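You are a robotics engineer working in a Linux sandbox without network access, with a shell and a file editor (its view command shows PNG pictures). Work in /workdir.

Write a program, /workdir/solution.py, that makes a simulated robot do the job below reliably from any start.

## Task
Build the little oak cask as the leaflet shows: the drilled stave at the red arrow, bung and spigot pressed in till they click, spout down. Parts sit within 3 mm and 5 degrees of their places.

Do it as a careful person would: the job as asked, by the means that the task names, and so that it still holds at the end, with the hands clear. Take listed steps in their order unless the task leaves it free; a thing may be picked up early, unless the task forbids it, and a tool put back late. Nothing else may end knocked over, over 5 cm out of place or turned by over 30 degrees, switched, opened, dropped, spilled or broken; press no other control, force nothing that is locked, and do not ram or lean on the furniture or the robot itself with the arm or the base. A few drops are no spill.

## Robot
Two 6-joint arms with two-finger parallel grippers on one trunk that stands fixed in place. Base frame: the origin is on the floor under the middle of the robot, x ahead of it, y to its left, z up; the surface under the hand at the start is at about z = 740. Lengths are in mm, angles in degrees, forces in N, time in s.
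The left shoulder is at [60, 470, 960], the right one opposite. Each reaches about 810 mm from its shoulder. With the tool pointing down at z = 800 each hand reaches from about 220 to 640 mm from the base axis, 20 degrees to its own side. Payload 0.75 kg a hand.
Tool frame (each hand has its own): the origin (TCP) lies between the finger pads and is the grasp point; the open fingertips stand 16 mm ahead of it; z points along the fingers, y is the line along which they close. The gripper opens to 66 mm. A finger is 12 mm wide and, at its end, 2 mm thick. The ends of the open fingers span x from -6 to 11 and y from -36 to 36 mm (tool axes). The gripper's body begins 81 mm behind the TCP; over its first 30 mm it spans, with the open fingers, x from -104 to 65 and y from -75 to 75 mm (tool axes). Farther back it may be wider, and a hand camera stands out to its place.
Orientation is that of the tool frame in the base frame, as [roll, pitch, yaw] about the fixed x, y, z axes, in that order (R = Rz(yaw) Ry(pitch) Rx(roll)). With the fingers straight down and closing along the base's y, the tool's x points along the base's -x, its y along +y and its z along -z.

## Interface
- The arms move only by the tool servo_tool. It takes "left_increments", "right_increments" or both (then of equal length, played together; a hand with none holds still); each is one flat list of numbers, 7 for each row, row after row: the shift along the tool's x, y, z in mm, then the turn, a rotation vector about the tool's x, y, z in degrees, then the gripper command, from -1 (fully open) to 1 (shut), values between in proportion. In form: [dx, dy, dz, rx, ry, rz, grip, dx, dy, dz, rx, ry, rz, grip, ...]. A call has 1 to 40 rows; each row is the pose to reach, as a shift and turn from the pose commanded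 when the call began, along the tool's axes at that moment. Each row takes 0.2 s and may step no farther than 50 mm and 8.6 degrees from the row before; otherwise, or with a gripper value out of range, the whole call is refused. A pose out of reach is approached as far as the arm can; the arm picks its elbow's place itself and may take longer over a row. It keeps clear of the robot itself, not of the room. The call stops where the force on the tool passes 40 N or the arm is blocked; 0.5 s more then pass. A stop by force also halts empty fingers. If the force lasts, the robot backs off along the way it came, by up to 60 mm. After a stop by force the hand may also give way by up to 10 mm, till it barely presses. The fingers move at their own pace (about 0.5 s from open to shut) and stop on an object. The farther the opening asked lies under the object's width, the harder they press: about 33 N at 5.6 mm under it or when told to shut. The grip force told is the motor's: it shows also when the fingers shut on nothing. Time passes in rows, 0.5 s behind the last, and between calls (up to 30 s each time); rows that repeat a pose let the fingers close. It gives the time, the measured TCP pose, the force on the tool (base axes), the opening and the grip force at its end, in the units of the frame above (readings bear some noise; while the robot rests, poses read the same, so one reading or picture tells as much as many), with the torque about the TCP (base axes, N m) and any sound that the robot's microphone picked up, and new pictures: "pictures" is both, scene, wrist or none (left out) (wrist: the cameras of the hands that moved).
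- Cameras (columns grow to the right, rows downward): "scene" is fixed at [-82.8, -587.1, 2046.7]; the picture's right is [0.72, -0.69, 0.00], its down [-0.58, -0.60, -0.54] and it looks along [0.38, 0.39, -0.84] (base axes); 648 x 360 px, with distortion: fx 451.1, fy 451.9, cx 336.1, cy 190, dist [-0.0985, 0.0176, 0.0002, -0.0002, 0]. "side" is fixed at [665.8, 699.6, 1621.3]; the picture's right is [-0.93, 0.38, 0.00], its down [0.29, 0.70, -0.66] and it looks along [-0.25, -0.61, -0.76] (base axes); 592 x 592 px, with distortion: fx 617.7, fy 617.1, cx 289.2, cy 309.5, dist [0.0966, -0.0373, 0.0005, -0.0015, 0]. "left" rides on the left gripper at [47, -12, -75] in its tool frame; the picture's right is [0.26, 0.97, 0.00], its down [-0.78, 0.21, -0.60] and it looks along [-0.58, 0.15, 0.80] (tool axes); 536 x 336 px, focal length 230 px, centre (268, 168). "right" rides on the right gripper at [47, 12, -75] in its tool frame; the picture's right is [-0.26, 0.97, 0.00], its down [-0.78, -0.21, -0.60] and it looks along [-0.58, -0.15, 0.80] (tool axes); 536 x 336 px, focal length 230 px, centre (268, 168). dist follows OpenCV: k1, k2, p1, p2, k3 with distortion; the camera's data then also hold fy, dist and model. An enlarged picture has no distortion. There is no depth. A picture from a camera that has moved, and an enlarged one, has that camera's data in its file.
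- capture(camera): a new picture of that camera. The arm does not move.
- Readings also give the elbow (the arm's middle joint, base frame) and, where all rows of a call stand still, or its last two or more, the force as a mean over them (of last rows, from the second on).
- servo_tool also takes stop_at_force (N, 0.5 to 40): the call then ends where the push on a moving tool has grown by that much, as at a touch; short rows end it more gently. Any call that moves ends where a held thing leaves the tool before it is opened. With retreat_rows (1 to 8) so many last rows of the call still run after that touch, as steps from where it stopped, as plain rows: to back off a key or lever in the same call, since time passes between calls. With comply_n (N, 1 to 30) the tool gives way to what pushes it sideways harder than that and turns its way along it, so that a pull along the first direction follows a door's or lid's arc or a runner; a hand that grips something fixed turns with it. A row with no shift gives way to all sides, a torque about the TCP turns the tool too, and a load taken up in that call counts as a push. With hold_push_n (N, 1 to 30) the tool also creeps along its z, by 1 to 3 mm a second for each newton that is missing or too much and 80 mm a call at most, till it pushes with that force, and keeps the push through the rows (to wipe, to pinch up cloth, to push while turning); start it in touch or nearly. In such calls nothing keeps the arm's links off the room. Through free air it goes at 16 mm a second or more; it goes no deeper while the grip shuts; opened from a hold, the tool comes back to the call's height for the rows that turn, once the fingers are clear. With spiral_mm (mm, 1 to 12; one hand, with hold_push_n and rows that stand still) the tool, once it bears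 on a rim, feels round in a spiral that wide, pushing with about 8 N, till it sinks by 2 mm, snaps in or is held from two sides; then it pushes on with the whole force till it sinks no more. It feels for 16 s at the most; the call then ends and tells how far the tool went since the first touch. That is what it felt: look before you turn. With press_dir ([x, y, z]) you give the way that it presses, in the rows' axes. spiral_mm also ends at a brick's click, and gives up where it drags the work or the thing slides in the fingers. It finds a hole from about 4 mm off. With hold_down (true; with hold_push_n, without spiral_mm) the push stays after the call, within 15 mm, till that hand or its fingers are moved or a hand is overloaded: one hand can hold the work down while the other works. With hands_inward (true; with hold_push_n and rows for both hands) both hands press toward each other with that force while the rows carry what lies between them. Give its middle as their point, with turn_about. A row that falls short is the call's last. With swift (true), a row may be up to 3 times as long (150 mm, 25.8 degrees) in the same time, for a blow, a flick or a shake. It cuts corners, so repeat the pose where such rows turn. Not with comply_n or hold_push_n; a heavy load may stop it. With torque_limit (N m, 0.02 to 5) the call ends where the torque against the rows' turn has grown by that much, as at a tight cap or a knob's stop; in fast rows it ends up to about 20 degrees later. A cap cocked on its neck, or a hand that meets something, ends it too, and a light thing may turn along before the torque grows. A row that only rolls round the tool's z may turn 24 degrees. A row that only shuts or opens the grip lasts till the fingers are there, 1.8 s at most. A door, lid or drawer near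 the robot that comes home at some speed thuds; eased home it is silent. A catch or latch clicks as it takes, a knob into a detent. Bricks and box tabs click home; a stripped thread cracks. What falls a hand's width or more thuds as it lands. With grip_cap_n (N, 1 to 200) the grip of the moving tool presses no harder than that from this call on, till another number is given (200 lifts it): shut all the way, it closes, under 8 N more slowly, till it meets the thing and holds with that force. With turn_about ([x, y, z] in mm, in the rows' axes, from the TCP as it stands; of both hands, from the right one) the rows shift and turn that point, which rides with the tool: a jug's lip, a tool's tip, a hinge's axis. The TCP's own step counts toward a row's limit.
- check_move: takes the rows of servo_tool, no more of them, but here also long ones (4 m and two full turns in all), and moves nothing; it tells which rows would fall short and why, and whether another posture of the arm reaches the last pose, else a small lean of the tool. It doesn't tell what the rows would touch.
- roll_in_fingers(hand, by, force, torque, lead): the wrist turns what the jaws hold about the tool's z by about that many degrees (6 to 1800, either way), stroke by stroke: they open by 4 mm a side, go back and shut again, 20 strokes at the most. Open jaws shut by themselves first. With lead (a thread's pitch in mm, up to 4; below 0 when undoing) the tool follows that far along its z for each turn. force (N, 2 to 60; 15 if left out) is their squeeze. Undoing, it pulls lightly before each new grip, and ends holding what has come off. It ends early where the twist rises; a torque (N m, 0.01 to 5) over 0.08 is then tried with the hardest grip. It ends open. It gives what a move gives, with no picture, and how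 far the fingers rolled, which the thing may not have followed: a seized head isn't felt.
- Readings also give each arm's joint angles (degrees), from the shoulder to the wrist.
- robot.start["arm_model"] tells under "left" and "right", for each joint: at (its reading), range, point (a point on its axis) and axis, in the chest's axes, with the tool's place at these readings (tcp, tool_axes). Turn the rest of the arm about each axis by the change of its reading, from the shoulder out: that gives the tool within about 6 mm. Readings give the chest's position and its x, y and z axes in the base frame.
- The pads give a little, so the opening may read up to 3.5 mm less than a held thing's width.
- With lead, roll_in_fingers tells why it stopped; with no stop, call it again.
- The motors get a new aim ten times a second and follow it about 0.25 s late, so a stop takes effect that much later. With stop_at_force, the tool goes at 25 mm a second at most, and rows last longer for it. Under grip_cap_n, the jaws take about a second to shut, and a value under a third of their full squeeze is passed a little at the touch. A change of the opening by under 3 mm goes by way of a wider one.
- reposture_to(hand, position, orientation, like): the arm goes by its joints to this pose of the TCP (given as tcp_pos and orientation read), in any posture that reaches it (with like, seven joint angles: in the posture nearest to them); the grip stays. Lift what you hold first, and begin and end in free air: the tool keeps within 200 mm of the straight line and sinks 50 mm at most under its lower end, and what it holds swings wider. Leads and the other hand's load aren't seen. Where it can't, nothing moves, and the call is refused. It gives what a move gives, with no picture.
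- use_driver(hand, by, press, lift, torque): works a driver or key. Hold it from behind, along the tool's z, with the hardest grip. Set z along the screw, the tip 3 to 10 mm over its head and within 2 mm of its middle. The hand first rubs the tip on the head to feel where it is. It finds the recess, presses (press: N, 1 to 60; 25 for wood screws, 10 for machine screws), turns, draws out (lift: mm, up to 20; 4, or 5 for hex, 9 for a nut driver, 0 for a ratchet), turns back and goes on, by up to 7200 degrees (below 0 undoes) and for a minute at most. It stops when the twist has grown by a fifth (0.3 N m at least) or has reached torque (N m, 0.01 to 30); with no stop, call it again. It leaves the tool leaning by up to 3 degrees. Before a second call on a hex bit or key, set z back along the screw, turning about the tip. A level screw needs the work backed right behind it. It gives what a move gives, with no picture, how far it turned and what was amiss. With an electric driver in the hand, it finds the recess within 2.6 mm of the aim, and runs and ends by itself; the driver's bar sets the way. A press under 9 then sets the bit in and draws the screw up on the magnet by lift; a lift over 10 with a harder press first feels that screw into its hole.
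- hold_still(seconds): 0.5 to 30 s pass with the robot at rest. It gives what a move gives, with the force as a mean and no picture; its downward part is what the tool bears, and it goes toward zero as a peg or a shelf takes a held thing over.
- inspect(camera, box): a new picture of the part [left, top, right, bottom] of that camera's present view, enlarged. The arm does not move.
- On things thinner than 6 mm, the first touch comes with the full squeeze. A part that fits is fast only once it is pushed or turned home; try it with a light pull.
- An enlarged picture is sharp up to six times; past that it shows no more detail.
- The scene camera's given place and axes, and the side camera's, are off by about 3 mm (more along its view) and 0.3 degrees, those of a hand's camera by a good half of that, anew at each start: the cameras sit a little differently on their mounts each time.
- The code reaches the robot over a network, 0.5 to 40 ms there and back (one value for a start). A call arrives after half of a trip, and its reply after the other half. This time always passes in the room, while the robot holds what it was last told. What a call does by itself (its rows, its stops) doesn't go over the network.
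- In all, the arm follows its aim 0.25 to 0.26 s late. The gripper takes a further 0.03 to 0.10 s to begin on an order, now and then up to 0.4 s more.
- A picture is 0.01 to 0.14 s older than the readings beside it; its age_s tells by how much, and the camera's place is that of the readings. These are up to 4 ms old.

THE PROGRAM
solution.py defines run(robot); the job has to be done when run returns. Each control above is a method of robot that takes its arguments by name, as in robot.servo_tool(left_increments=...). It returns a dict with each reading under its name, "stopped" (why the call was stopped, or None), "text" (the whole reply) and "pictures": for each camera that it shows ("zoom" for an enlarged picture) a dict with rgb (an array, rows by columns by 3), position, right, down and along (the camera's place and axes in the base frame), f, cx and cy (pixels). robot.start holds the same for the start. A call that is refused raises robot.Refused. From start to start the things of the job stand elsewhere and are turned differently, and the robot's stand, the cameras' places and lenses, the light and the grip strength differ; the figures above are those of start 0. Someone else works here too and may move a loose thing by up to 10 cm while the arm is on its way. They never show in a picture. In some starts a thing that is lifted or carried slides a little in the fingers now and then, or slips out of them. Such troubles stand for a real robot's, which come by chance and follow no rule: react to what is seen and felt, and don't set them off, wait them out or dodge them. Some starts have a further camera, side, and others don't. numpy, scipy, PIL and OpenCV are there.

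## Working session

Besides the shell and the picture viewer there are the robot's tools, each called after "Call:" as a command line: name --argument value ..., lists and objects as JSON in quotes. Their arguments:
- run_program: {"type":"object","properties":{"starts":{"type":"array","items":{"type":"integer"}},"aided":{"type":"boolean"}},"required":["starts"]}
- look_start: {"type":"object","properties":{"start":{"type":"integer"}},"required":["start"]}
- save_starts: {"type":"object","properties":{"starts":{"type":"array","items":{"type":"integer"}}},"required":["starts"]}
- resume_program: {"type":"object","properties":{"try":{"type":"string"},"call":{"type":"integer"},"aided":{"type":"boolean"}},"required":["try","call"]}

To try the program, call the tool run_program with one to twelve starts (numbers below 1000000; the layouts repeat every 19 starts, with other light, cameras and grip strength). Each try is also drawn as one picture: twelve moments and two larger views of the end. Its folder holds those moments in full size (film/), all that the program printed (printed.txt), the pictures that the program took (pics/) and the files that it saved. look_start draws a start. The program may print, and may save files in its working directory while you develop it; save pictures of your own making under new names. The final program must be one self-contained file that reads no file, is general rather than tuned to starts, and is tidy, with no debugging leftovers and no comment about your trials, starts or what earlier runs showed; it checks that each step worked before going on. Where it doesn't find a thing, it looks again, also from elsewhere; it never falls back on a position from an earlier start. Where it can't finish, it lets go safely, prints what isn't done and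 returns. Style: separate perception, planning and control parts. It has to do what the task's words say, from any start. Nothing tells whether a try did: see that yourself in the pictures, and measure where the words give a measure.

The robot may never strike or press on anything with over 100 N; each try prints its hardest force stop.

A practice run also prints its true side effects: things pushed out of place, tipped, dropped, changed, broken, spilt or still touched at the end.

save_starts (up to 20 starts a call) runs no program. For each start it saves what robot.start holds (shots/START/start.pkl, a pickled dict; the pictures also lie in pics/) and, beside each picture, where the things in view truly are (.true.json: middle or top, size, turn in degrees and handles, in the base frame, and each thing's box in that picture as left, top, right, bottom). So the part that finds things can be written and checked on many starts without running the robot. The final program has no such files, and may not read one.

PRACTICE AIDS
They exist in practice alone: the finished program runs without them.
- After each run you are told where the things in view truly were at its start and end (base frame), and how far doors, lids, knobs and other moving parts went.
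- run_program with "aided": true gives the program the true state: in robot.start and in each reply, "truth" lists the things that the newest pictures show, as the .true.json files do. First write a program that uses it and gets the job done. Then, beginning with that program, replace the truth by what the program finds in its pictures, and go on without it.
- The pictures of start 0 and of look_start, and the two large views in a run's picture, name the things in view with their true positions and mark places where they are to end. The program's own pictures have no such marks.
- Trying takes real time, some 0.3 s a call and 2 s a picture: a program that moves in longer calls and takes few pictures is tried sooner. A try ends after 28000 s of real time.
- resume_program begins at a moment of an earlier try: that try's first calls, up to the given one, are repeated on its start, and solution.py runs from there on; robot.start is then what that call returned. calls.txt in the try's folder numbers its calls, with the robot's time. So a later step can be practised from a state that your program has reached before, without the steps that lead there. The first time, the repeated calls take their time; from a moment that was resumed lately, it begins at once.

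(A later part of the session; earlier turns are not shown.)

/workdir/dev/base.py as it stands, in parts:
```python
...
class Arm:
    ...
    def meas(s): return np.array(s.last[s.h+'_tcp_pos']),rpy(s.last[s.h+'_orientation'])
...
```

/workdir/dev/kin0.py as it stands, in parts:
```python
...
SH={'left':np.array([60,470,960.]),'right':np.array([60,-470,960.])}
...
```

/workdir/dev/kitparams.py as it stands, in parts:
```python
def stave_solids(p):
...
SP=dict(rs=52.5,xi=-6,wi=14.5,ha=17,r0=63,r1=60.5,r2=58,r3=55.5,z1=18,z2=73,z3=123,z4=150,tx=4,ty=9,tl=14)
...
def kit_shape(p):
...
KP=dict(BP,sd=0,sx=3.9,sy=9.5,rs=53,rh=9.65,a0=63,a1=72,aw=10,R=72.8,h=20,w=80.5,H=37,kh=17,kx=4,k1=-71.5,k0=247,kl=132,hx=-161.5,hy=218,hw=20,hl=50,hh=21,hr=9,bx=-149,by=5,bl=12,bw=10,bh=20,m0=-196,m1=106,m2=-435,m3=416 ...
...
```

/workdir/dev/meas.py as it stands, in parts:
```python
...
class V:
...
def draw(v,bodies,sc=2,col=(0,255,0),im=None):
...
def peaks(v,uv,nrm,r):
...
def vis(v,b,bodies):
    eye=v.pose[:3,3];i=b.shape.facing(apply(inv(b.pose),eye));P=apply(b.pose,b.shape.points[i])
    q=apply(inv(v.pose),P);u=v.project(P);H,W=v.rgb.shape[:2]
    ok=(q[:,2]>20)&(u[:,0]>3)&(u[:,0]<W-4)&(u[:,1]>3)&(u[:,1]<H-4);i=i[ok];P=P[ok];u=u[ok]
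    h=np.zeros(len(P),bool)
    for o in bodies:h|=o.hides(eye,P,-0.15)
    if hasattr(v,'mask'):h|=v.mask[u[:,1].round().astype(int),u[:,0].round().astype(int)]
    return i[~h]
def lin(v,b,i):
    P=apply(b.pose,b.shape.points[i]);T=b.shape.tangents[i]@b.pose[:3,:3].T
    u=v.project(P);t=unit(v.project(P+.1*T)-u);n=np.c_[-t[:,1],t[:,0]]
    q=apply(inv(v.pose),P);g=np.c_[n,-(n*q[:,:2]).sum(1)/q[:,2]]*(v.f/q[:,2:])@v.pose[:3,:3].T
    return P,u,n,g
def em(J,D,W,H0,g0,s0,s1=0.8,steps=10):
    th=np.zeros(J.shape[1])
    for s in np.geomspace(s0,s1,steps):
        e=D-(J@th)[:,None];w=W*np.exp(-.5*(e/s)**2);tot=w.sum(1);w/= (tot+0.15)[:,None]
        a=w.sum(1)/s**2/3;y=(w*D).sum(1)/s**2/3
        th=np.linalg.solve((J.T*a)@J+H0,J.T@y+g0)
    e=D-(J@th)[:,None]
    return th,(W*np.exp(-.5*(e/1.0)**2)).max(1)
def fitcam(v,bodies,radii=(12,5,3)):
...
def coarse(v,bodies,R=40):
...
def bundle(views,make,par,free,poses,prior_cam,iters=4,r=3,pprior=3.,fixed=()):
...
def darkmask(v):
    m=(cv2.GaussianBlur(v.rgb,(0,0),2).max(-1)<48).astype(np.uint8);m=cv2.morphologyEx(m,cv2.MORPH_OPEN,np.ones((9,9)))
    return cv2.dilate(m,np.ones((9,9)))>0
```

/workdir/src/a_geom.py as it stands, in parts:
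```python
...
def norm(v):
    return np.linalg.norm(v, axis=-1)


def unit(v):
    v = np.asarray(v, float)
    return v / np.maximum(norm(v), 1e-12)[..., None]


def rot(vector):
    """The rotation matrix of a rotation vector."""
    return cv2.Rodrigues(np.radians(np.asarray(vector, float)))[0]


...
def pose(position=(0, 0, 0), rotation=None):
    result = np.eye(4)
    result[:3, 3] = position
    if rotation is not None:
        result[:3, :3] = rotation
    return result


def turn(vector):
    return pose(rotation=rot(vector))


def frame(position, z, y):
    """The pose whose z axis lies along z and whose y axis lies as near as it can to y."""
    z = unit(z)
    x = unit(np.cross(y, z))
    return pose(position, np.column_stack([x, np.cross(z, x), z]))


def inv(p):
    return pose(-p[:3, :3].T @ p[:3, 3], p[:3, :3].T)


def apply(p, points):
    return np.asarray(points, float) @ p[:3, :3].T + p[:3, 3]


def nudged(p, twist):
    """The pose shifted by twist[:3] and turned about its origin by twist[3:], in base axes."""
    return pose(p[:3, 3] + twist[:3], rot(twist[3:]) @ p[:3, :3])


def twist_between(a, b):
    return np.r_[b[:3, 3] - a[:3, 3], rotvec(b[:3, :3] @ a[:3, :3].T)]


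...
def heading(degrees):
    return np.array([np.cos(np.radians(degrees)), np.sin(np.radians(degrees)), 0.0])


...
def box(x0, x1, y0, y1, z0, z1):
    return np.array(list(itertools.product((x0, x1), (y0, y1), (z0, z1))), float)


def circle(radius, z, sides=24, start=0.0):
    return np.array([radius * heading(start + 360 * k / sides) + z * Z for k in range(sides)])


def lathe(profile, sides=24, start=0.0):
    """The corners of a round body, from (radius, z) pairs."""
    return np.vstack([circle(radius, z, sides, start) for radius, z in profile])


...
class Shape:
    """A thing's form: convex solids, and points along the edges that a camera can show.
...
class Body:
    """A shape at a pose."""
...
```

View /workdir/tmp/m.png

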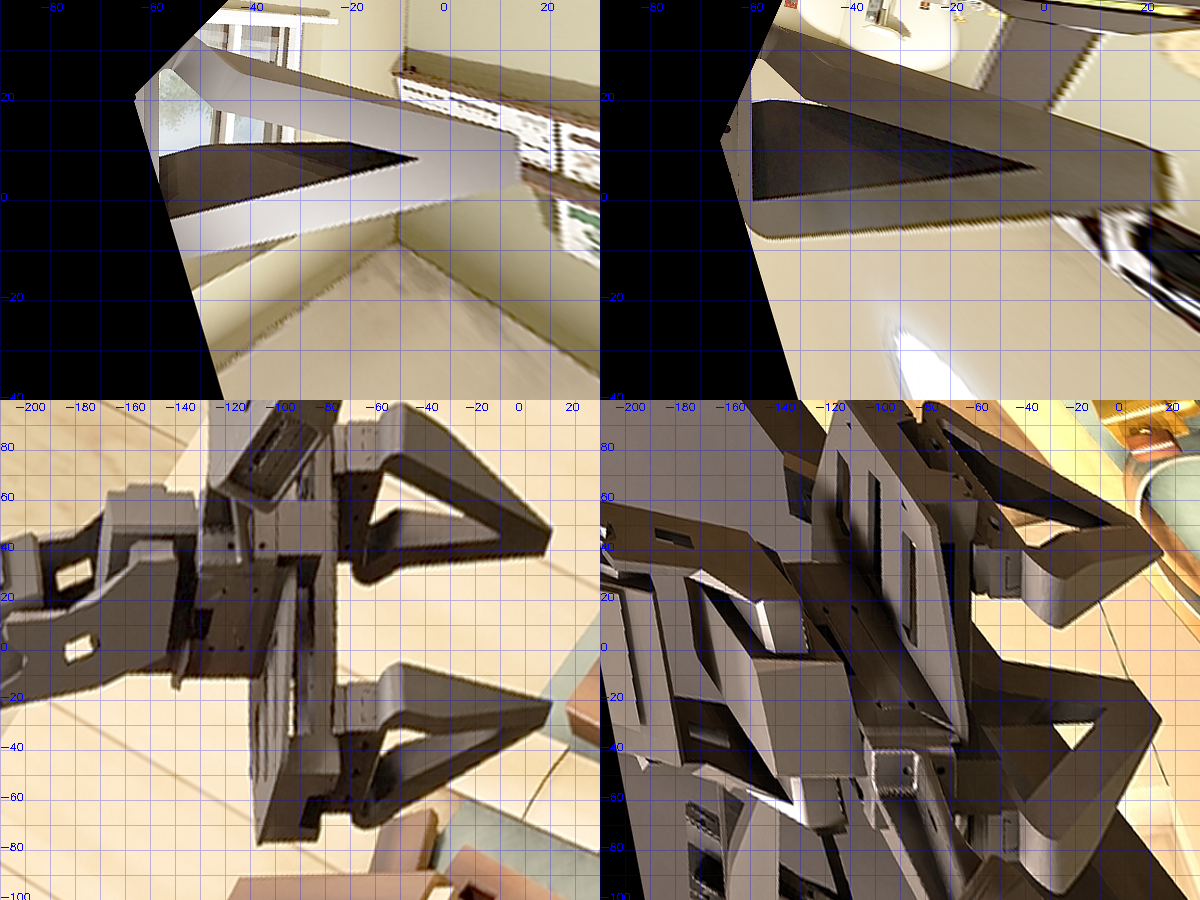

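```bash
cd /workdir; cat >> dev/kitparams.py <<'E'
def mount(h):
    s=1 if h=='left' else -1
    R=rot([-31.15,-23.98,72.46]) if h=='left' else rot([-25.68,-33.38,100.81])
    return pose([47,-12*s,-75],R)
def finger_shape(p,w):
    so=[];marks=[]
    for s in(1,-1):
        f=lambda pts:np.array([(x,s*(w/2+y),z) for x,y,z in pts],float)
        zt=p['zt'];zb=-40
        ia=[(p['xa'],0,zt),(p['xb'],0,zt),(p['xd'],0,zb),(p['xc'],0,zb)]
        oa=[(p['xa'],p['t0'],zt),(p['xb'],p['t0'],zt),(p['xd'],p['t1'],zb),(p['xc'],p['t1'],zb)]
        so.append(f(ia+oa))
        marks.append((f([(p['hx'],0,p['hz']),(p['h1'],0,zb),(p['h0'],0,zb)]),-s*Y))
    sh=Shape(so,marks,1.5);k=sh.points[:,2]>-36
    for a in('points','tangents','normal1','normal2','rounded'):setattr(sh,a,getattr(sh,a)[k])
    return sh
FP=dict(zt=18,xa=1,xb=11,xc=-8,xd=26,t0=2,t1=17,hx=7.5,hz=-4,h1=19,h0=1)
E
cat > tmp/t7.py <<'E'
exec(open('dev/meas.py').read());exec(open('dev/kitparams.py').read())
import io,contextlib
vs=[]
for s in range(19):
    d=pickle.load(open(f'shots/{s}/start.pkl','rb'))
    for h in('left','right'):
        v=V(d['pictures'][h]);T=pose(d[h+'_tcp_pos'],Rotation.from_euler('xyz',d[h+'_orientation'],degrees=True).as_matrix())
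        v.rep=inv(T)@v.pose;v.pose=mount(h);v.p0=v.pose.copy();v.h=h;vs.append(v);v.w=d[h+'_gripper_width']
print([v.w for v in vs])
for h in('left','right'):
    t=np.array([twist_between(v.p0,v.rep) for v in vs if v.h==h]);print(t.mean(0).round(2),t.std(0).round(2))
make=lambda p:[finger_shape(p,66)];poses=[np.eye(4)]
pr=[(v.p0,(1.7,.17)) for v in vs]
with contextlib.redirect_stdout(io.StringIO()):B=bundle(vs,make,FP,list(FP),poses,pr,5,14,fixed=[(0,range(6))])
B=bundle(vs,make,FP,list(FP),poses,pr,3,4,fixed=[(0,range(6))])
t=np.array([twist_between(v.p0,v.pose) for v in vs]);print(t.mean(0).round(2),t.std(0).round(2));print(t[:12,:3].round(1).T);print(np.array([twist_between(v.p0,v.rep) for v in vs])[:12,:3].round(1).T)
for v in vs:v.rgb=(255*(v.rgb/255.)**.5).astype(np.uint8)
cv2.imwrite('tmp/m.png',np.vstack([np.hstack([draw(vs[i],B,1.3) for i in j]) for j in ((0,1),(8,13))]))
E
time python3 tmp/t7.py
```

```text
[66.0, 65.6, 66.1, 65.7, 65.9, 66.0, 66.1, 66.1, 66.1, 65.8, 66.1, 66.0, 66.1, 65.9, 66.2, 66.2, 66.0, 65.9, 66.1, 66.1, 66.4, 66.1, 66.0, 66.2, 65.9, 65.8, 65.8, 65.8, 66.3, 66.1, 66.1, 66.1, 65.9, 66.1, 65.9, 65.7, 66.0, 66.0]
[-0.1  -0.76 -0.23  0.01 -0.   -0.02] [1.23 1.   0.14 0.04 0.07 0.06]
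[ 0.18  0.56 -0.48 -0.    0.03 -0.03] [0.32 0.36 0.14 0.05 0.06 0.05]
0 0.658 {'zt': 15.06, 'xa': -0.97, 'xb': 8.77, 'xc': -11.05, 'xd': 22.33, 't0': 1.8, 't1': 16.94, 'hx': 4.5, 'hz': -5.14, 'h1': 14.11, 'h0': -2.24}
1 0.66 {'zt': 15.03, 'xa': -0.96, 'xb': 8.77, 'xc': -11.05, 'xd': 22.34, 't0': 1.82, 't1': 16.95, 'hx': 4.5, 'hz': -5.14, 'h1': 14.11, 'h0': -2.25}
2 0.66 {'zt': 15.04, 'xa': -0.95, 'xb': 8.78, 'xc': -11.05, 'xd': 22.34, 't0': 1.83, 't1': 16.95, 'hx': 4.5, 'hz': -5.13, 'h1': 14.12, 'h0': -2.24}
[-0.   -0.12 -0.   -0.01  0.   -0.02] [1.18 1.69 1.27 0.58 0.1  0.18]
[[ 1.2 -2.1  0.9 -0.6 -0.6  1.  -1.1  2.  -0.3 -1.1  1.6 -1.6]
 [ 1.4 -0.2  0.3 -1.7 -0.3 -2.3  3.8 -0.8 -0.2 -2.   3.6 -0.6]
 [-0.5 -0.7 -0.6  0.9 -0.2 -2.6  0.9 -2.   1.9  1.2  2.1  0.3]]
[[-0.5  0.4 -1.5  0.5 -0.9  0.4 -1.   0.6 -0.7  0.4 -0.6  0.2]
 [-1.5  1.  -0.3  0.6 -1.3  1.1  1.   0.2 -2.1  1.  -1.7  0.9]
 [-0.2 -0.6 -0.3 -0.7 -0.3 -0.5 -0.4 -0.4 -0.3 -0.4 -0.3 -0.5]]
real	0m8.850s
user	0m11.344s
sys	0m0.698s
```

View /workdir/tmp/m.png

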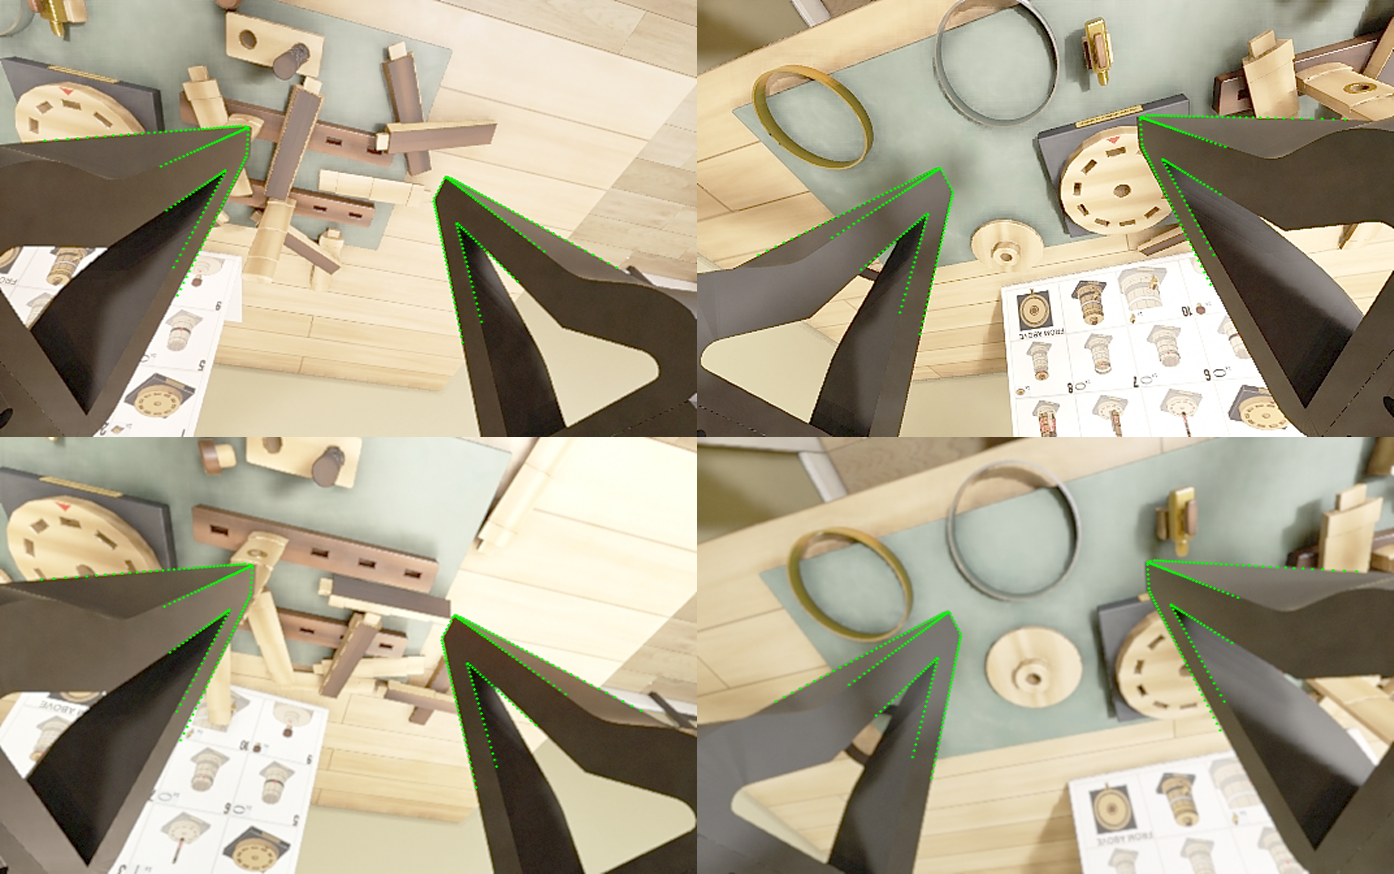

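```bash
cd /workdir; cat > tmp/t8.py <<'E'
exec(open('dev/kin0.py').read());exec(open('src/a_geom.py').read())
import json
for bx,by in [(468,-70),(518,-20),(518,80),(518,-70),(568,-20),(568,30)]:
    print('base',bx,by)
    for h in SH:
        out=[]
        for k in range(10):
            n=heading(180-36*k);t=np.cross(Z,n);P=np.array([bx,by,950.])+51*n
            best=None;Dm=999
            for th in sorted(range(-90,91,5),key=abs):
                z=-Z*np.cos(np.radians(th))+t*np.sin(np.radians(th))
                D=norm(P-(LT+6)*z-SH[h]);Dm=min(Dm,D)
                if D<596 and best is None:best=th
            out.append(f'{180-36*k}:{best if best is not None else "x%d"%Dm}')
        print('  ',h[0],' '.join(o.ljust(10) for o in out))
for s in range(19):
    T={}
    for c in ['scene','side','left','right']:
        for t in json.load(open(f'shots/{s}/pics/000_{c}.true.json'))['things']:T[(t['name'],tuple(t['centre']))]=t
    L=list(T.values());st=[t for t in L if 'stave' in t['name']]
    b=[t for t in L if 'bung' in t['name']][0];tp=[t for t in L if 'tap' in t['name']][0]
    print(s,len(st),'bung',b['centre'][2],b['tilt'],b['size'],'tap',tp['tilt'],tp['yaw'],tp['size'][1],'hoop tilt',[t['tilt'] for t in L if 'hoop' in t['name']],'lid',[t['tilt'] for t in L if 'lid' in t['name']],'st',[(t['tilt'],int(t['centre'][2]-740)) for t in st if t['name'][0]=='o' and (not 80<=t['tilt']<=100 and t['tilt']!=0)],'up',sum(t['tilt']==0 for t in st),'far',int(max(norm(np.array(t['centre'][:2])-[60,470]) for t in st)),'near',int(min(norm(np.array(t['centre'][:2])-[60,470]) for t in st)))
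E
python3 tmp/t8.py
```

```text
base 468 -70
   l 180:30     144:x596   108:-65    72:-30     36:-35     0:-60      -36:x698   -72:x690   -108:55    -144:35   
   r 180:0      144:-5     108:-15    72:-40     36:x628    0:20       -36:10     -72:0      -108:0     -144:0    
base 518 -20
   l 180:30     144:x612   108:-40    72:-30     36:-35     0:-70      -36:x713   -72:x663   -108:45    -144:30   
   r 180:-20    144:-20    108:-35    72:x627    36:x694    0:55       -36:25     -72:20     -108:20    -144:-70  
base 518 80
   l 180:5      144:0      108:0      72:-10     36:-15     0:-40      -36:x669   -72:55     -108:20    -144:10   
   r 180:-45    144:-45    108:-75    72:x718    36:x745    0:x614     -36:45     -72:40     -108:x616  -144:x643 
base 518 -70
   l 180:40     144:x638   108:x607   72:-40     36:-45     0:x608     -36:x739   -72:x708   -108:70    -144:40   
   r 180:-5     144:-10    108:-25    72:-60     36:x673    0:40       -36:20     -72:10     -108:5     -144:0    
base 568 -20
   l 180:45     144:x656   108:-65    72:-40     36:-45     0:x627     -36:x757   -72:x685   -108:60    -144:40   
   r 180:-35    144:-30    108:-45    72:x650    36:x739    0:x610     -36:40     -72:30     -108:40    -144:x639 
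base 568 30
   l 180:30     144:x635   108:-35    72:-30     36:-35     0:x606     -36:x735   -72:x642   -108:45    -144:30   
   r 180:-45    144:-40    108:-65    72:x694    36:x762    0:x631     -36:50     -72:40     -108:80    -144:x661 
0 10 bung 764.0 0 [27.0, 27.0, 29.0] tap 90 -90.0 164.0 hoop tilt [0, 0, 0] lid [0] st [(107, 24)] up 1 far 703 near 353
1 10 bung 764.0 0 [27.0, 27.0, 29.0] tap 90 -90.0 164.0 hoop tilt [8, 0, 0] lid [0] st [(74, 28)] up 1 far 688 near 416
2 10 bung 754.0 0 [27.0, 27.0, 29.0] tap 90 -90.0 164.0 hoop tilt [8, 0, 0] lid [0] st [(102, 28)] up 1 far 679 near 305
3 10 bung 771.0 0 [27.0, 27.0, 29.0] tap 90 -90.0 164.0 hoop tilt [0, 0, 8] lid [0] st [(63, 49)] up 2 far 699 near 353
4 10 bung 762.0 66 [27.0, 27.0, 29.0] tap 90 -90.0 164.0 hoop tilt [8, 0, 8] lid [0] st [(71, 40)] up 0 far 665 near 271
5 10 bung 771.0 0 [27.0, 27.0, 29.0] tap 90 -90.0 164.0 hoop tilt [7, 0, 0] lid [0] st [(107, 24)] up 2 far 645 near 324
6 10 bung 764.0 0 [27.0, 27.0, 29.0] tap 90 -90.0 164.0 hoop tilt [0, 0, 0] lid [0] st [] up 2 far 671 near 413
7 10 bung 754.0 0 [27.0, 27.0, 29.0] tap 90 -90.0 164.0 hoop tilt [0, 0, 0] lid [0] st [] up 2 far 666 near 393
8 10 bung 764.0 0 [27.0, 27.0, 29.0] tap 90 -90.0 164.0 hoop tilt [8, 0, 0] lid [0] st [(3, 97), (65, 40)] up 2 far 710 near 412
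9 10 bung 771.0 0 [27.0, 27.0, 29.0] tap 90 -90.0 164.0 hoop tilt [8, 0, 9] lid [0] st [(72, 32), (72, 29)] up 2 far 731 near 320
10 10 bung 771.0 0 [27.0, 27.0, 29.0] tap 90 -90.0 164.0 hoop tilt [4, 0, 9] lid [0] st [(77, 37)] up 2 far 624 near 333
11 10 bung 771.0 0 [27.0, 27.0, 29.0] tap 90 -90.0 164.0 hoop tilt [9, 0, 7] lid [0] st [(9, 98), (54, 59)] up 2 far 676 near 368
12 10 bung 771.0 0 [27.0, 27.0, 29.0] tap 84 -90.0 164.0 hoop tilt [6, 0, 8] lid [0] st [(21, 88)] up 3 far 686 near 412
13 10 bung 754.0 0 [27.0, 27.0, 29.0] tap 85 -90.0 164.0 hoop tilt [0, 0, 0] lid [0] st [] up 2 far 707 near 398
14 10 bung 763.0 65 [27.0, 27.0, 29.0] tap 84 -90.0 164.0 hoop tilt [7, 0, 0] lid [0] st [(75, 44)] up 2 far 671 near 381
15 10 bung 771.0 0 [27.0, 27.0, 29.0] tap 90 -90.0 164.0 hoop tilt [0, 0, 0] lid [0] st [] up 2 far 649 near 416
16 10 bung 764.0 90 [27.0, 27.0, 29.0] tap 90 -90.0 164.0 hoop tilt [0, 0, 7] lid [0] st [(38, 66), (101, 9)] up 1 far 707 near 230
17 10 bung 762.0 66 [27.0, 27.0, 29.0] tap 90 -90.0 164.0 hoop tilt [0, 0, 0] lid [0] st [(109, 27), (75, 33), (107, 35), (79, 26)] up 2 far 634 near 357
18 10 bung 763.0 65 [27.0, 27.0, 29.0] tap 90 -90.0 164.0 hoop tilt [0, 0, 0] lid [0] st [(108, 26), (57, 55), (76, 25)] up 3 far 694 near 407
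```

```bash
cd /workdir
cat >> dev/kitparams.py <<'E'
def stave_shape(p): return Shape(stave_solids(p),[],3)
def lid_shape(p): return Shape([lathe([(p['lp'],-p['ld']),(p['lp'],0)],32),lathe([(p['lr'],0),(p['lr'],p['lt'])],40),lathe([(p['br'],p['lt']),(p['br'],p['bt'])],24)],[(circle(p['lh'],p['bt'],16),Z)])
def hoop_shape(ro,ri,h):
    so=[np.array([r*heading(15*(k+j))+z*Z for r in(ri+.5,ro-.1) for j in(0,1) for z in(0,h)]) for k in range(24)]
    n=unit(circle(1,0,60,3))
    return Shape(so,[(circle(ro,h,60),Z),(circle(ri,h,60),Z),(circle(ro,0,60),n),(circle(ri,0,60),-n)],6,plain=True)
def bung_shape(p): return Shape([lathe([(p['pr0'],-p['pl']),(p['pr'],0)],20),lathe([(p['cr'],0),(p['cr'],p['ch']-2),(p['cr']-2,p['ch'])],24)],[],2)
def spigot_shape(p):
    along=lambda prof:apply(turn(90*Y),lathe(prof,16))
    return Shape([box(-p['sl'],0,-p['sw'],p['sw'],-p['sh'],p['sh']),along([(p['gr'],0),(p['gr'],p['g1']),(p['g0'],p['g2'])]),
      box(p['h0'],p['h1'],-p['hw'],p['hw'],p['hz0'],p['hz1']),lathe([(p['or'],-p['sh']),(p['or'],p['oz'])],16)+p['ox']*X],[],2)
OP=dict(SP,lp=43,ld=12,lr=55,lt=6,br=19,bt=20,lh=9,pr0=8,pr=8.5,pl=15,cr=13.5,ch=14,sl=42,sw=7,sh=9,gr=5.5,g1=8,g0=4,g2=14,h0=-35,h1=-7,hw=3,hz0=13,hz1=21,ox=-35,oz=-22,i0=63,i1=61,s0=60.5,s1=58.5,b0=58,b1=56)
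OP['or']=4
E
cat > tmp/t9.py <<'E'
exec(open('dev/meas.py').read());exec(open('dev/kitparams.py').read())
import glob,io,contextlib
K=Body('',kit_shape(KP),pose([518,-20,789.5]))
e='runs/006_start0/'
side=[V(e+f's{i:02d}') for i in range(19)];hand=[V(e+n) for n in 'b0 b1 b3 b4 b5 b6 b7 b8 b9 c0 c1 c2 c3 c4'.split()]
for v in side+hand:v.p0=v.pose.copy()
v=side[0];coarse(v,[K]);fitcam(v,[K]);fitcam(v,[K]);d=v.pose
# one pose for all side zooms
for it in range(4):
    Js,Ds,Ws=[],[],[]
    for v in side:
        v.pose=d;i=vis(v,K,[K])
        if len(i):P,u,n,g=lin(v,K,i);D,W=peaks(v,u,n,[20,10,6,6][it]);Js.append(-np.c_[g,np.radians(np.cross(P-d[:3,3],g))]);Ds.append(D[:,:6]);Ws.append(W[:,:6])
    th,sc=em(np.vstack(Js),np.vstack(Ds),np.vstack(Ws),np.diag([1/5**2]*3+[1/.5**2]*3),0,[10,5,3,3][it],1.2);d=nudged(d,th)
print(twist_between(side[0].p0,d).round(2))
for v in side:v.pose=d
for v in hand:
    v.mask=darkmask(v)
    if v.f==230:coarse(v,[K],50);sc=fitcam(v,[K],(12,8,5,3,3));d=v.pose;print(v.n[-2:],round(sc,2),end=' ')
    v.pose=d
pickle.dump({v.n[-3:].strip('/'):v.pose for v in side+hand},open('tmp/reg9.pkl','wb'))
up=lambda p,yaw:pose(p,rot(yaw*Z))
B=[K,Body('',stave_shape(OP),up([448,170,768],180)),Body('',stave_shape(OP),up([553,224,768],180)),Body('',stave_shape(OP),frame([502.3,418,756],-heading(94),np.cross(-heading(94),Z))),
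 Body('',lid_shape(OP),pose([600,-199,762])),Body('',bung_shape(OP),pose([321,145,765])),Body('',spigot_shape(OP),pose([383,-20,779])),
 Body('',hoop_shape(63,61,20),pose([566,-406,750])),Body('',hoop_shape(60.5,58.5,16),pose([359,-115,750]))]
cv2.imwrite('tmp/m.png',np.vstack([np.hstack([draw(side[i],B,1) for i in (1,7,11)]),cv2.resize(np.hstack([draw(hand[i],B,1) for i in (3,6,8)]),(1776,371))]))
E
time python3 tmp/t9.py
```

```text
[-0.18 -2.62  1.71 -0.07  0.03 -0.03]
b0 0.56 b3 0.58 b6 0.33 c0 0.37 c2 0.42 
real	0m5.549s
user	0m4.891s
sys	0m0.612s
```

View /workdir/tmp/m.png

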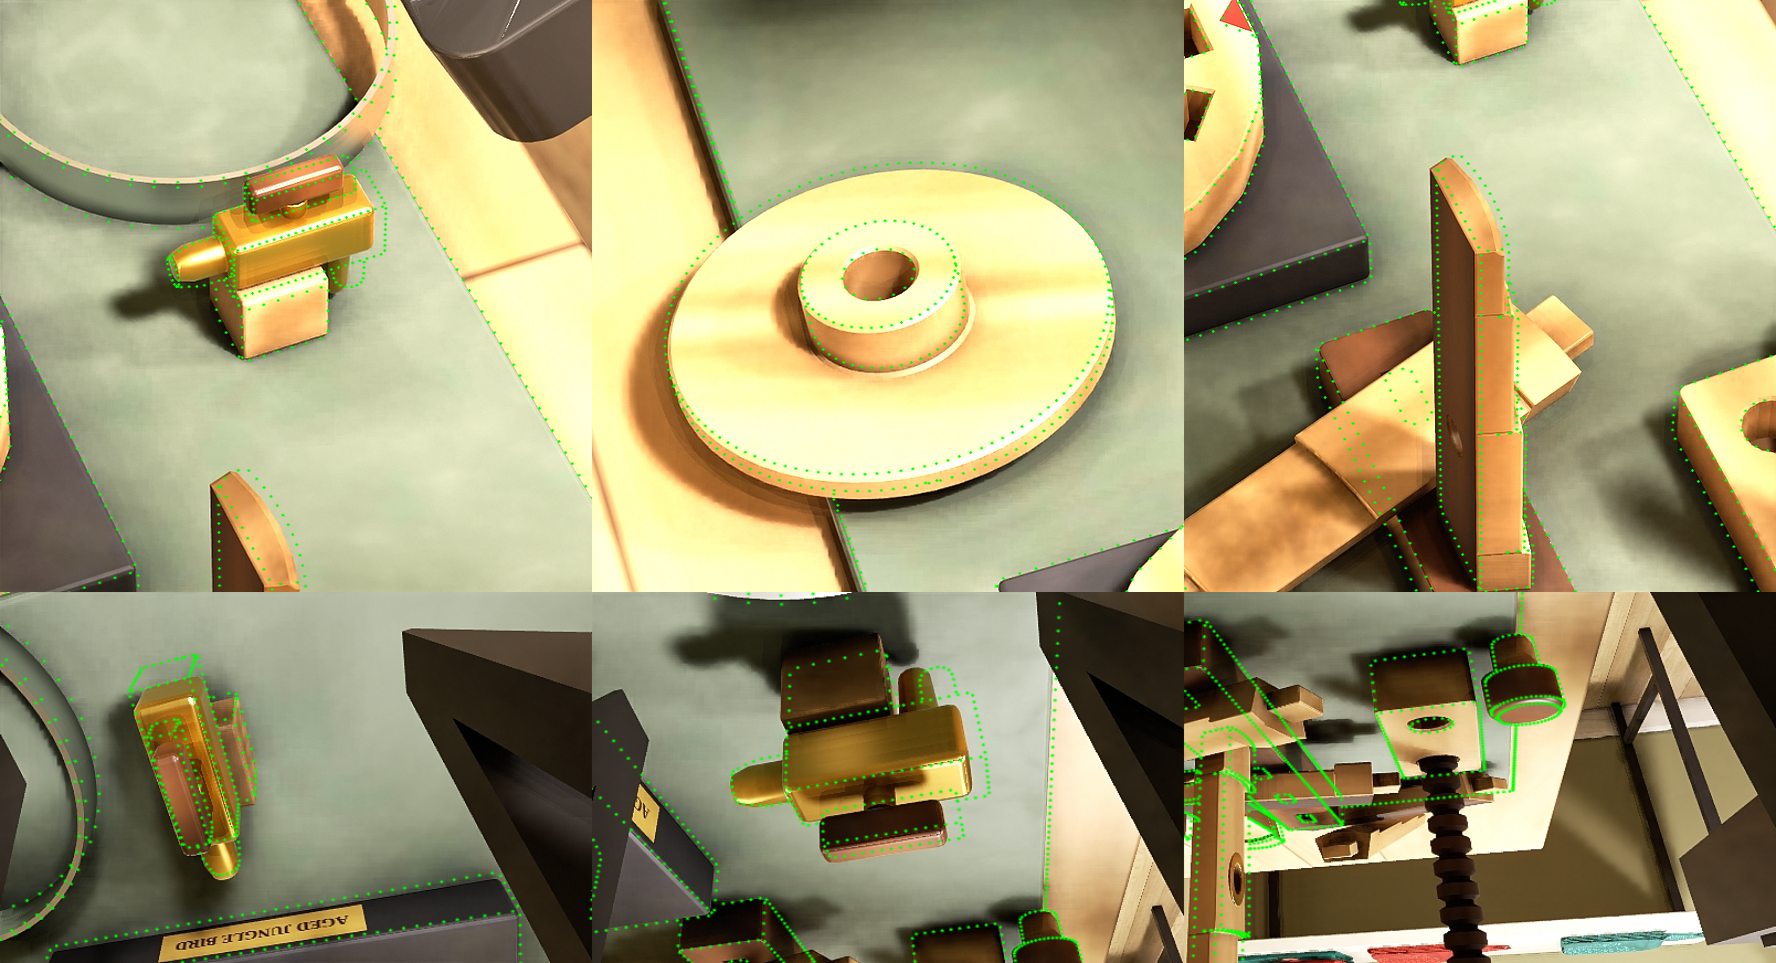

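```bash
cd /workdir; ls; ls dev src runs; cat src/a_geom.py
```

```text
dev
pics
runs
shots
solution.py
src
start0
tmp
dev:
base.py
kin.py
kin0.py
kitparams.py
last.sh
meas.py
mont.py
ortho.py

runs:
002_start0
003_start0
004_start0
005_start0
006_start0
007_start0
007_start17
008_start0

src:
a_geom.py
import itertools

import cv2
import numpy as np
from scipy.spatial import ConvexHull
from scipy.spatial.transform import Rotation

# ======================================================================================
# Geometry. Lengths are in mm and angles in degrees; a pose is a 4 x 4 matrix.
# ======================================================================================

X, Y, Z = np.eye(3)


def norm(v):
    return np.linalg.norm(v, axis=-1)


def unit(v):
    v = np.asarray(v, float)
    return v / np.maximum(norm(v), 1e-12)[..., None]


def rot(vector):
    """The rotation matrix of a rotation vector."""
    return cv2.Rodrigues(np.radians(np.asarray(vector, float)))[0]


def rotvec(matrix):
    return Rotation.from_matrix(matrix[:3, :3]).as_rotvec(degrees=True)


def pose(position=(0, 0, 0), rotation=None):
    result = np.eye(4)
    result[:3, 3] = position
    if rotation is not None:
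        result[:3, :3] = rotation
    return result


def turn(vector):
    return pose(rotation=rot(vector))


def frame(position, z, y):
    """The pose whose z axis lies along z and whose y axis lies as near as it can to y."""
    z = unit(z)
    x = unit(np.cross(y, z))
    return pose(position, np.column_stack([x, np.cross(z, x), z]))


def inv(p):
    return pose(-p[:3, :3].T @ p[:3, 3], p[:3, :3].T)


def apply(p, points):
    return np.asarray(points, float) @ p[:3, :3].T + p[:3, 3]


def nudged(p, twist):
    """The pose shifted by twist[:3] and turned about its origin by twist[3:], in base axes."""
    return pose(p[:3, 3] + twist[:3], rot(twist[3:]) @ p[:3, :3])


def twist_between(a, b):
    return np.r_[b[:3, 3] - a[:3, 3], rotvec(b[:3, :3] @ a[:3, :3].T)]


def gap(a, b):
    """How far two poses lie apart: (mm, degrees)."""
    twist = twist_between(a, b)
    return norm(twist[:3]), norm(twist[3:])


def angle(a, b):
    return np.degrees(np.arccos(np.clip(unit(a) @ unit(b), -1, 1)))


def heading(degrees):
    return np.array([np.cos(np.radians(degrees)), np.sin(np.radians(degrees)), 0.0])


def azimuth(v):
    return np.degrees(np.arctan2(v[1], v[0]))


def box(x0, x1, y0, y1, z0, z1):
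    return np.array(list(itertools.product((x0, x1), (y0, y1), (z0, z1))), float)


def circle(radius, z, sides=24, start=0.0):
    return np.array([radius * heading(start + 360 * k / sides) + z * Z for k in range(sides)])


def lathe(profile, sides=24, start=0.0):
    """The corners of a round body, from (radius, z) pairs."""
    return np.vstack([circle(radius, z, sides, start) for radius, z in profile])


def rectangle(half_x, half_y, z):
    return np.array([[half_x, half_y, z], [-half_x, half_y, z],
                     [-half_x, -half_y, z], [half_x, -half_y, z]], float)


class Solid:
    """A convex body: its corners, its faces as planes, and its edges with their faces."""

    def __init__(self, corners):
        self.corners = np.asarray(corners, float)
        hull = ConvexHull(self.corners)
        planes = hull.equations
        _, first = np.unique(np.round(planes * [200, 200, 200, 5]) + 0.0, axis=0, return_index=True)
        self.planes = planes[first]
        self.centre = (self.corners.min(0) + self.corners.max(0)) / 2
        self.radius = norm(self.corners - self.centre).max()
        self.edges = []
        for i, (simplex, neighbours) in enumerate(zip(hull.simplices, hull.neighbors)):
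            for k, j in enumerate(neighbours):
                if i < j and planes[i, :3] @ planes[j, :3] < 0.9995:
                    self.edges.append((*np.delete(simplex, k), planes[i, :3], planes[j, :3]))

    def distance(self, points):
        """A lower bound of the points' distances, negative inside."""
        return (points @ self.planes[:, :3].T + self.planes[:, 3]).max(1)

    def hides(self, eye, points, slack):
        """Which points lie behind this body as seen from the eye; slack grows the body."""
        rays = points - eye
        to_centre = self.centre - eye
        along = np.clip(rays @ to_centre / np.einsum("ij,ij->i", rays, rays), 0, 1)
        near = np.flatnonzero(norm(rays * along[:, None] - to_centre) < self.radius + abs(slack))
        hidden = np.zeros(len(points), bool)
        if len(near):
            outside = self.planes[:, :3] @ eye + self.planes[:, 3] - slack
            rate = rays[near] @ self.planes[:, :3].T
            crossing = -outside / np.where(np.abs(rate) < 1e-9, 1e-9, rate)
            enter = np.where(rate < 0, crossing, 0).max(1)
            leave = np.where(rate >= 0, crossing, 1).min(1)
            hidden[near] = enter < leave
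        return hidden


class Shape:
    """A thing's form: convex solids, and points along the edges that a camera can show.

    marks are (corners of a closed line, normal) pairs: rims of holes and painted outlines.
    A plain shape hides and blocks things, but its solids' edges are not sought in pictures.
    """

    def __init__(self, solids, marks=(), spacing=3.0, plain=False):
        self.solids = [Solid(corners) for corners in solids]
        lines = [] if plain else [(s.corners[a], s.corners[b], n1, n2)
                                  for s in self.solids for a, b, n1, n2 in s.edges]
        for loop, normal in marks:
            normals = np.broadcast_to(normal, np.shape(loop))
            lines += [(a, b, n, n) for a, b, n in zip(loop, np.roll(loop, -1, 0), normals)]
        rows = []
        for a, b, n1, n2 in lines:
            length = norm(b - a)
            if length > 1.2:
                count = max(1, round(length / spacing))
                rows += [np.r_[a + (b - a) * (k + 0.5) / count, (b - a) / length, n1, n2]
                         for k in range(count)]
        rows = np.array(rows).reshape(-1, 12)
        if len(rows) and solids:
            points, n1, n2 = rows[:, :3], rows[:, 6:9], rows[:, 9:]
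            rows = rows[self._ends_face(points, n1, n2) | self._ends_face(points, n2, n1)]
        self.points, self.tangents, self.normal1, self.normal2 = np.split(rows, 4, 1)
        bend = np.einsum("ij,ij->i", self.normal1, self.normal2)
        self.rounded = (bend > 0.85) & (bend < 0.99999)
        corners = np.vstack([s.corners for s in self.solids] or [self.points])
        self.low, self.high = corners.min(0), corners.max(0)
        self.centre = (self.low + self.high) / 2
        self.radius = norm(corners - self.centre).max()

    def _ends_face(self, points, normal, other):
        """Whether an exposed face ends at these points, rather than running on flush."""
        outward = 0.3 * unit(other - normal * np.einsum("ij,ij->i", normal, other)[:, None])
        exposed = self.distance(points - outward + 0.02 * normal) > 0
        meets_wall = self.distance(points + outward + 0.02 * normal) < 0
        drops_off = self.distance(points + outward - 0.02 * normal) > 0
        return exposed & (meets_wall | drops_off | (norm(outward) < 0.1))

    def facing(self, eye):
        """The edge points that face the eye; of rounded surfaces, those on the outline."""
        to_eye = eye - self.points
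        front1 = np.einsum("ij,ij->i", self.normal1, to_eye) > 0
        front2 = np.einsum("ij,ij->i", self.normal2, to_eye) > 0
        return np.flatnonzero(np.where(self.rounded, front1 != front2, front1 | front2))

    def hides(self, eye, points, slack):
        hidden = np.zeros(len(points), bool)
        for solid in self.solids:
            hidden |= solid.hides(eye, points, slack)
        return hidden

    def distance(self, points):
        return np.min([solid.distance(points) for solid in self.solids], 0)


class Body:
    """A shape at a pose."""

    def __init__(self, name, shape, at):
        self.name, self.shape, self.pose = name, shape, at

    @property
    def centre(self):
        return apply(self.pose, self.shape.centre)

    def hides(self, eye, points, slack):
        to_body = inv(self.pose)
        return self.shape.hides(apply(to_body, eye), apply(to_body, points), slack)

    def distance(self, points):
        return self.shape.distance(apply(inv(self.pose), points))
```

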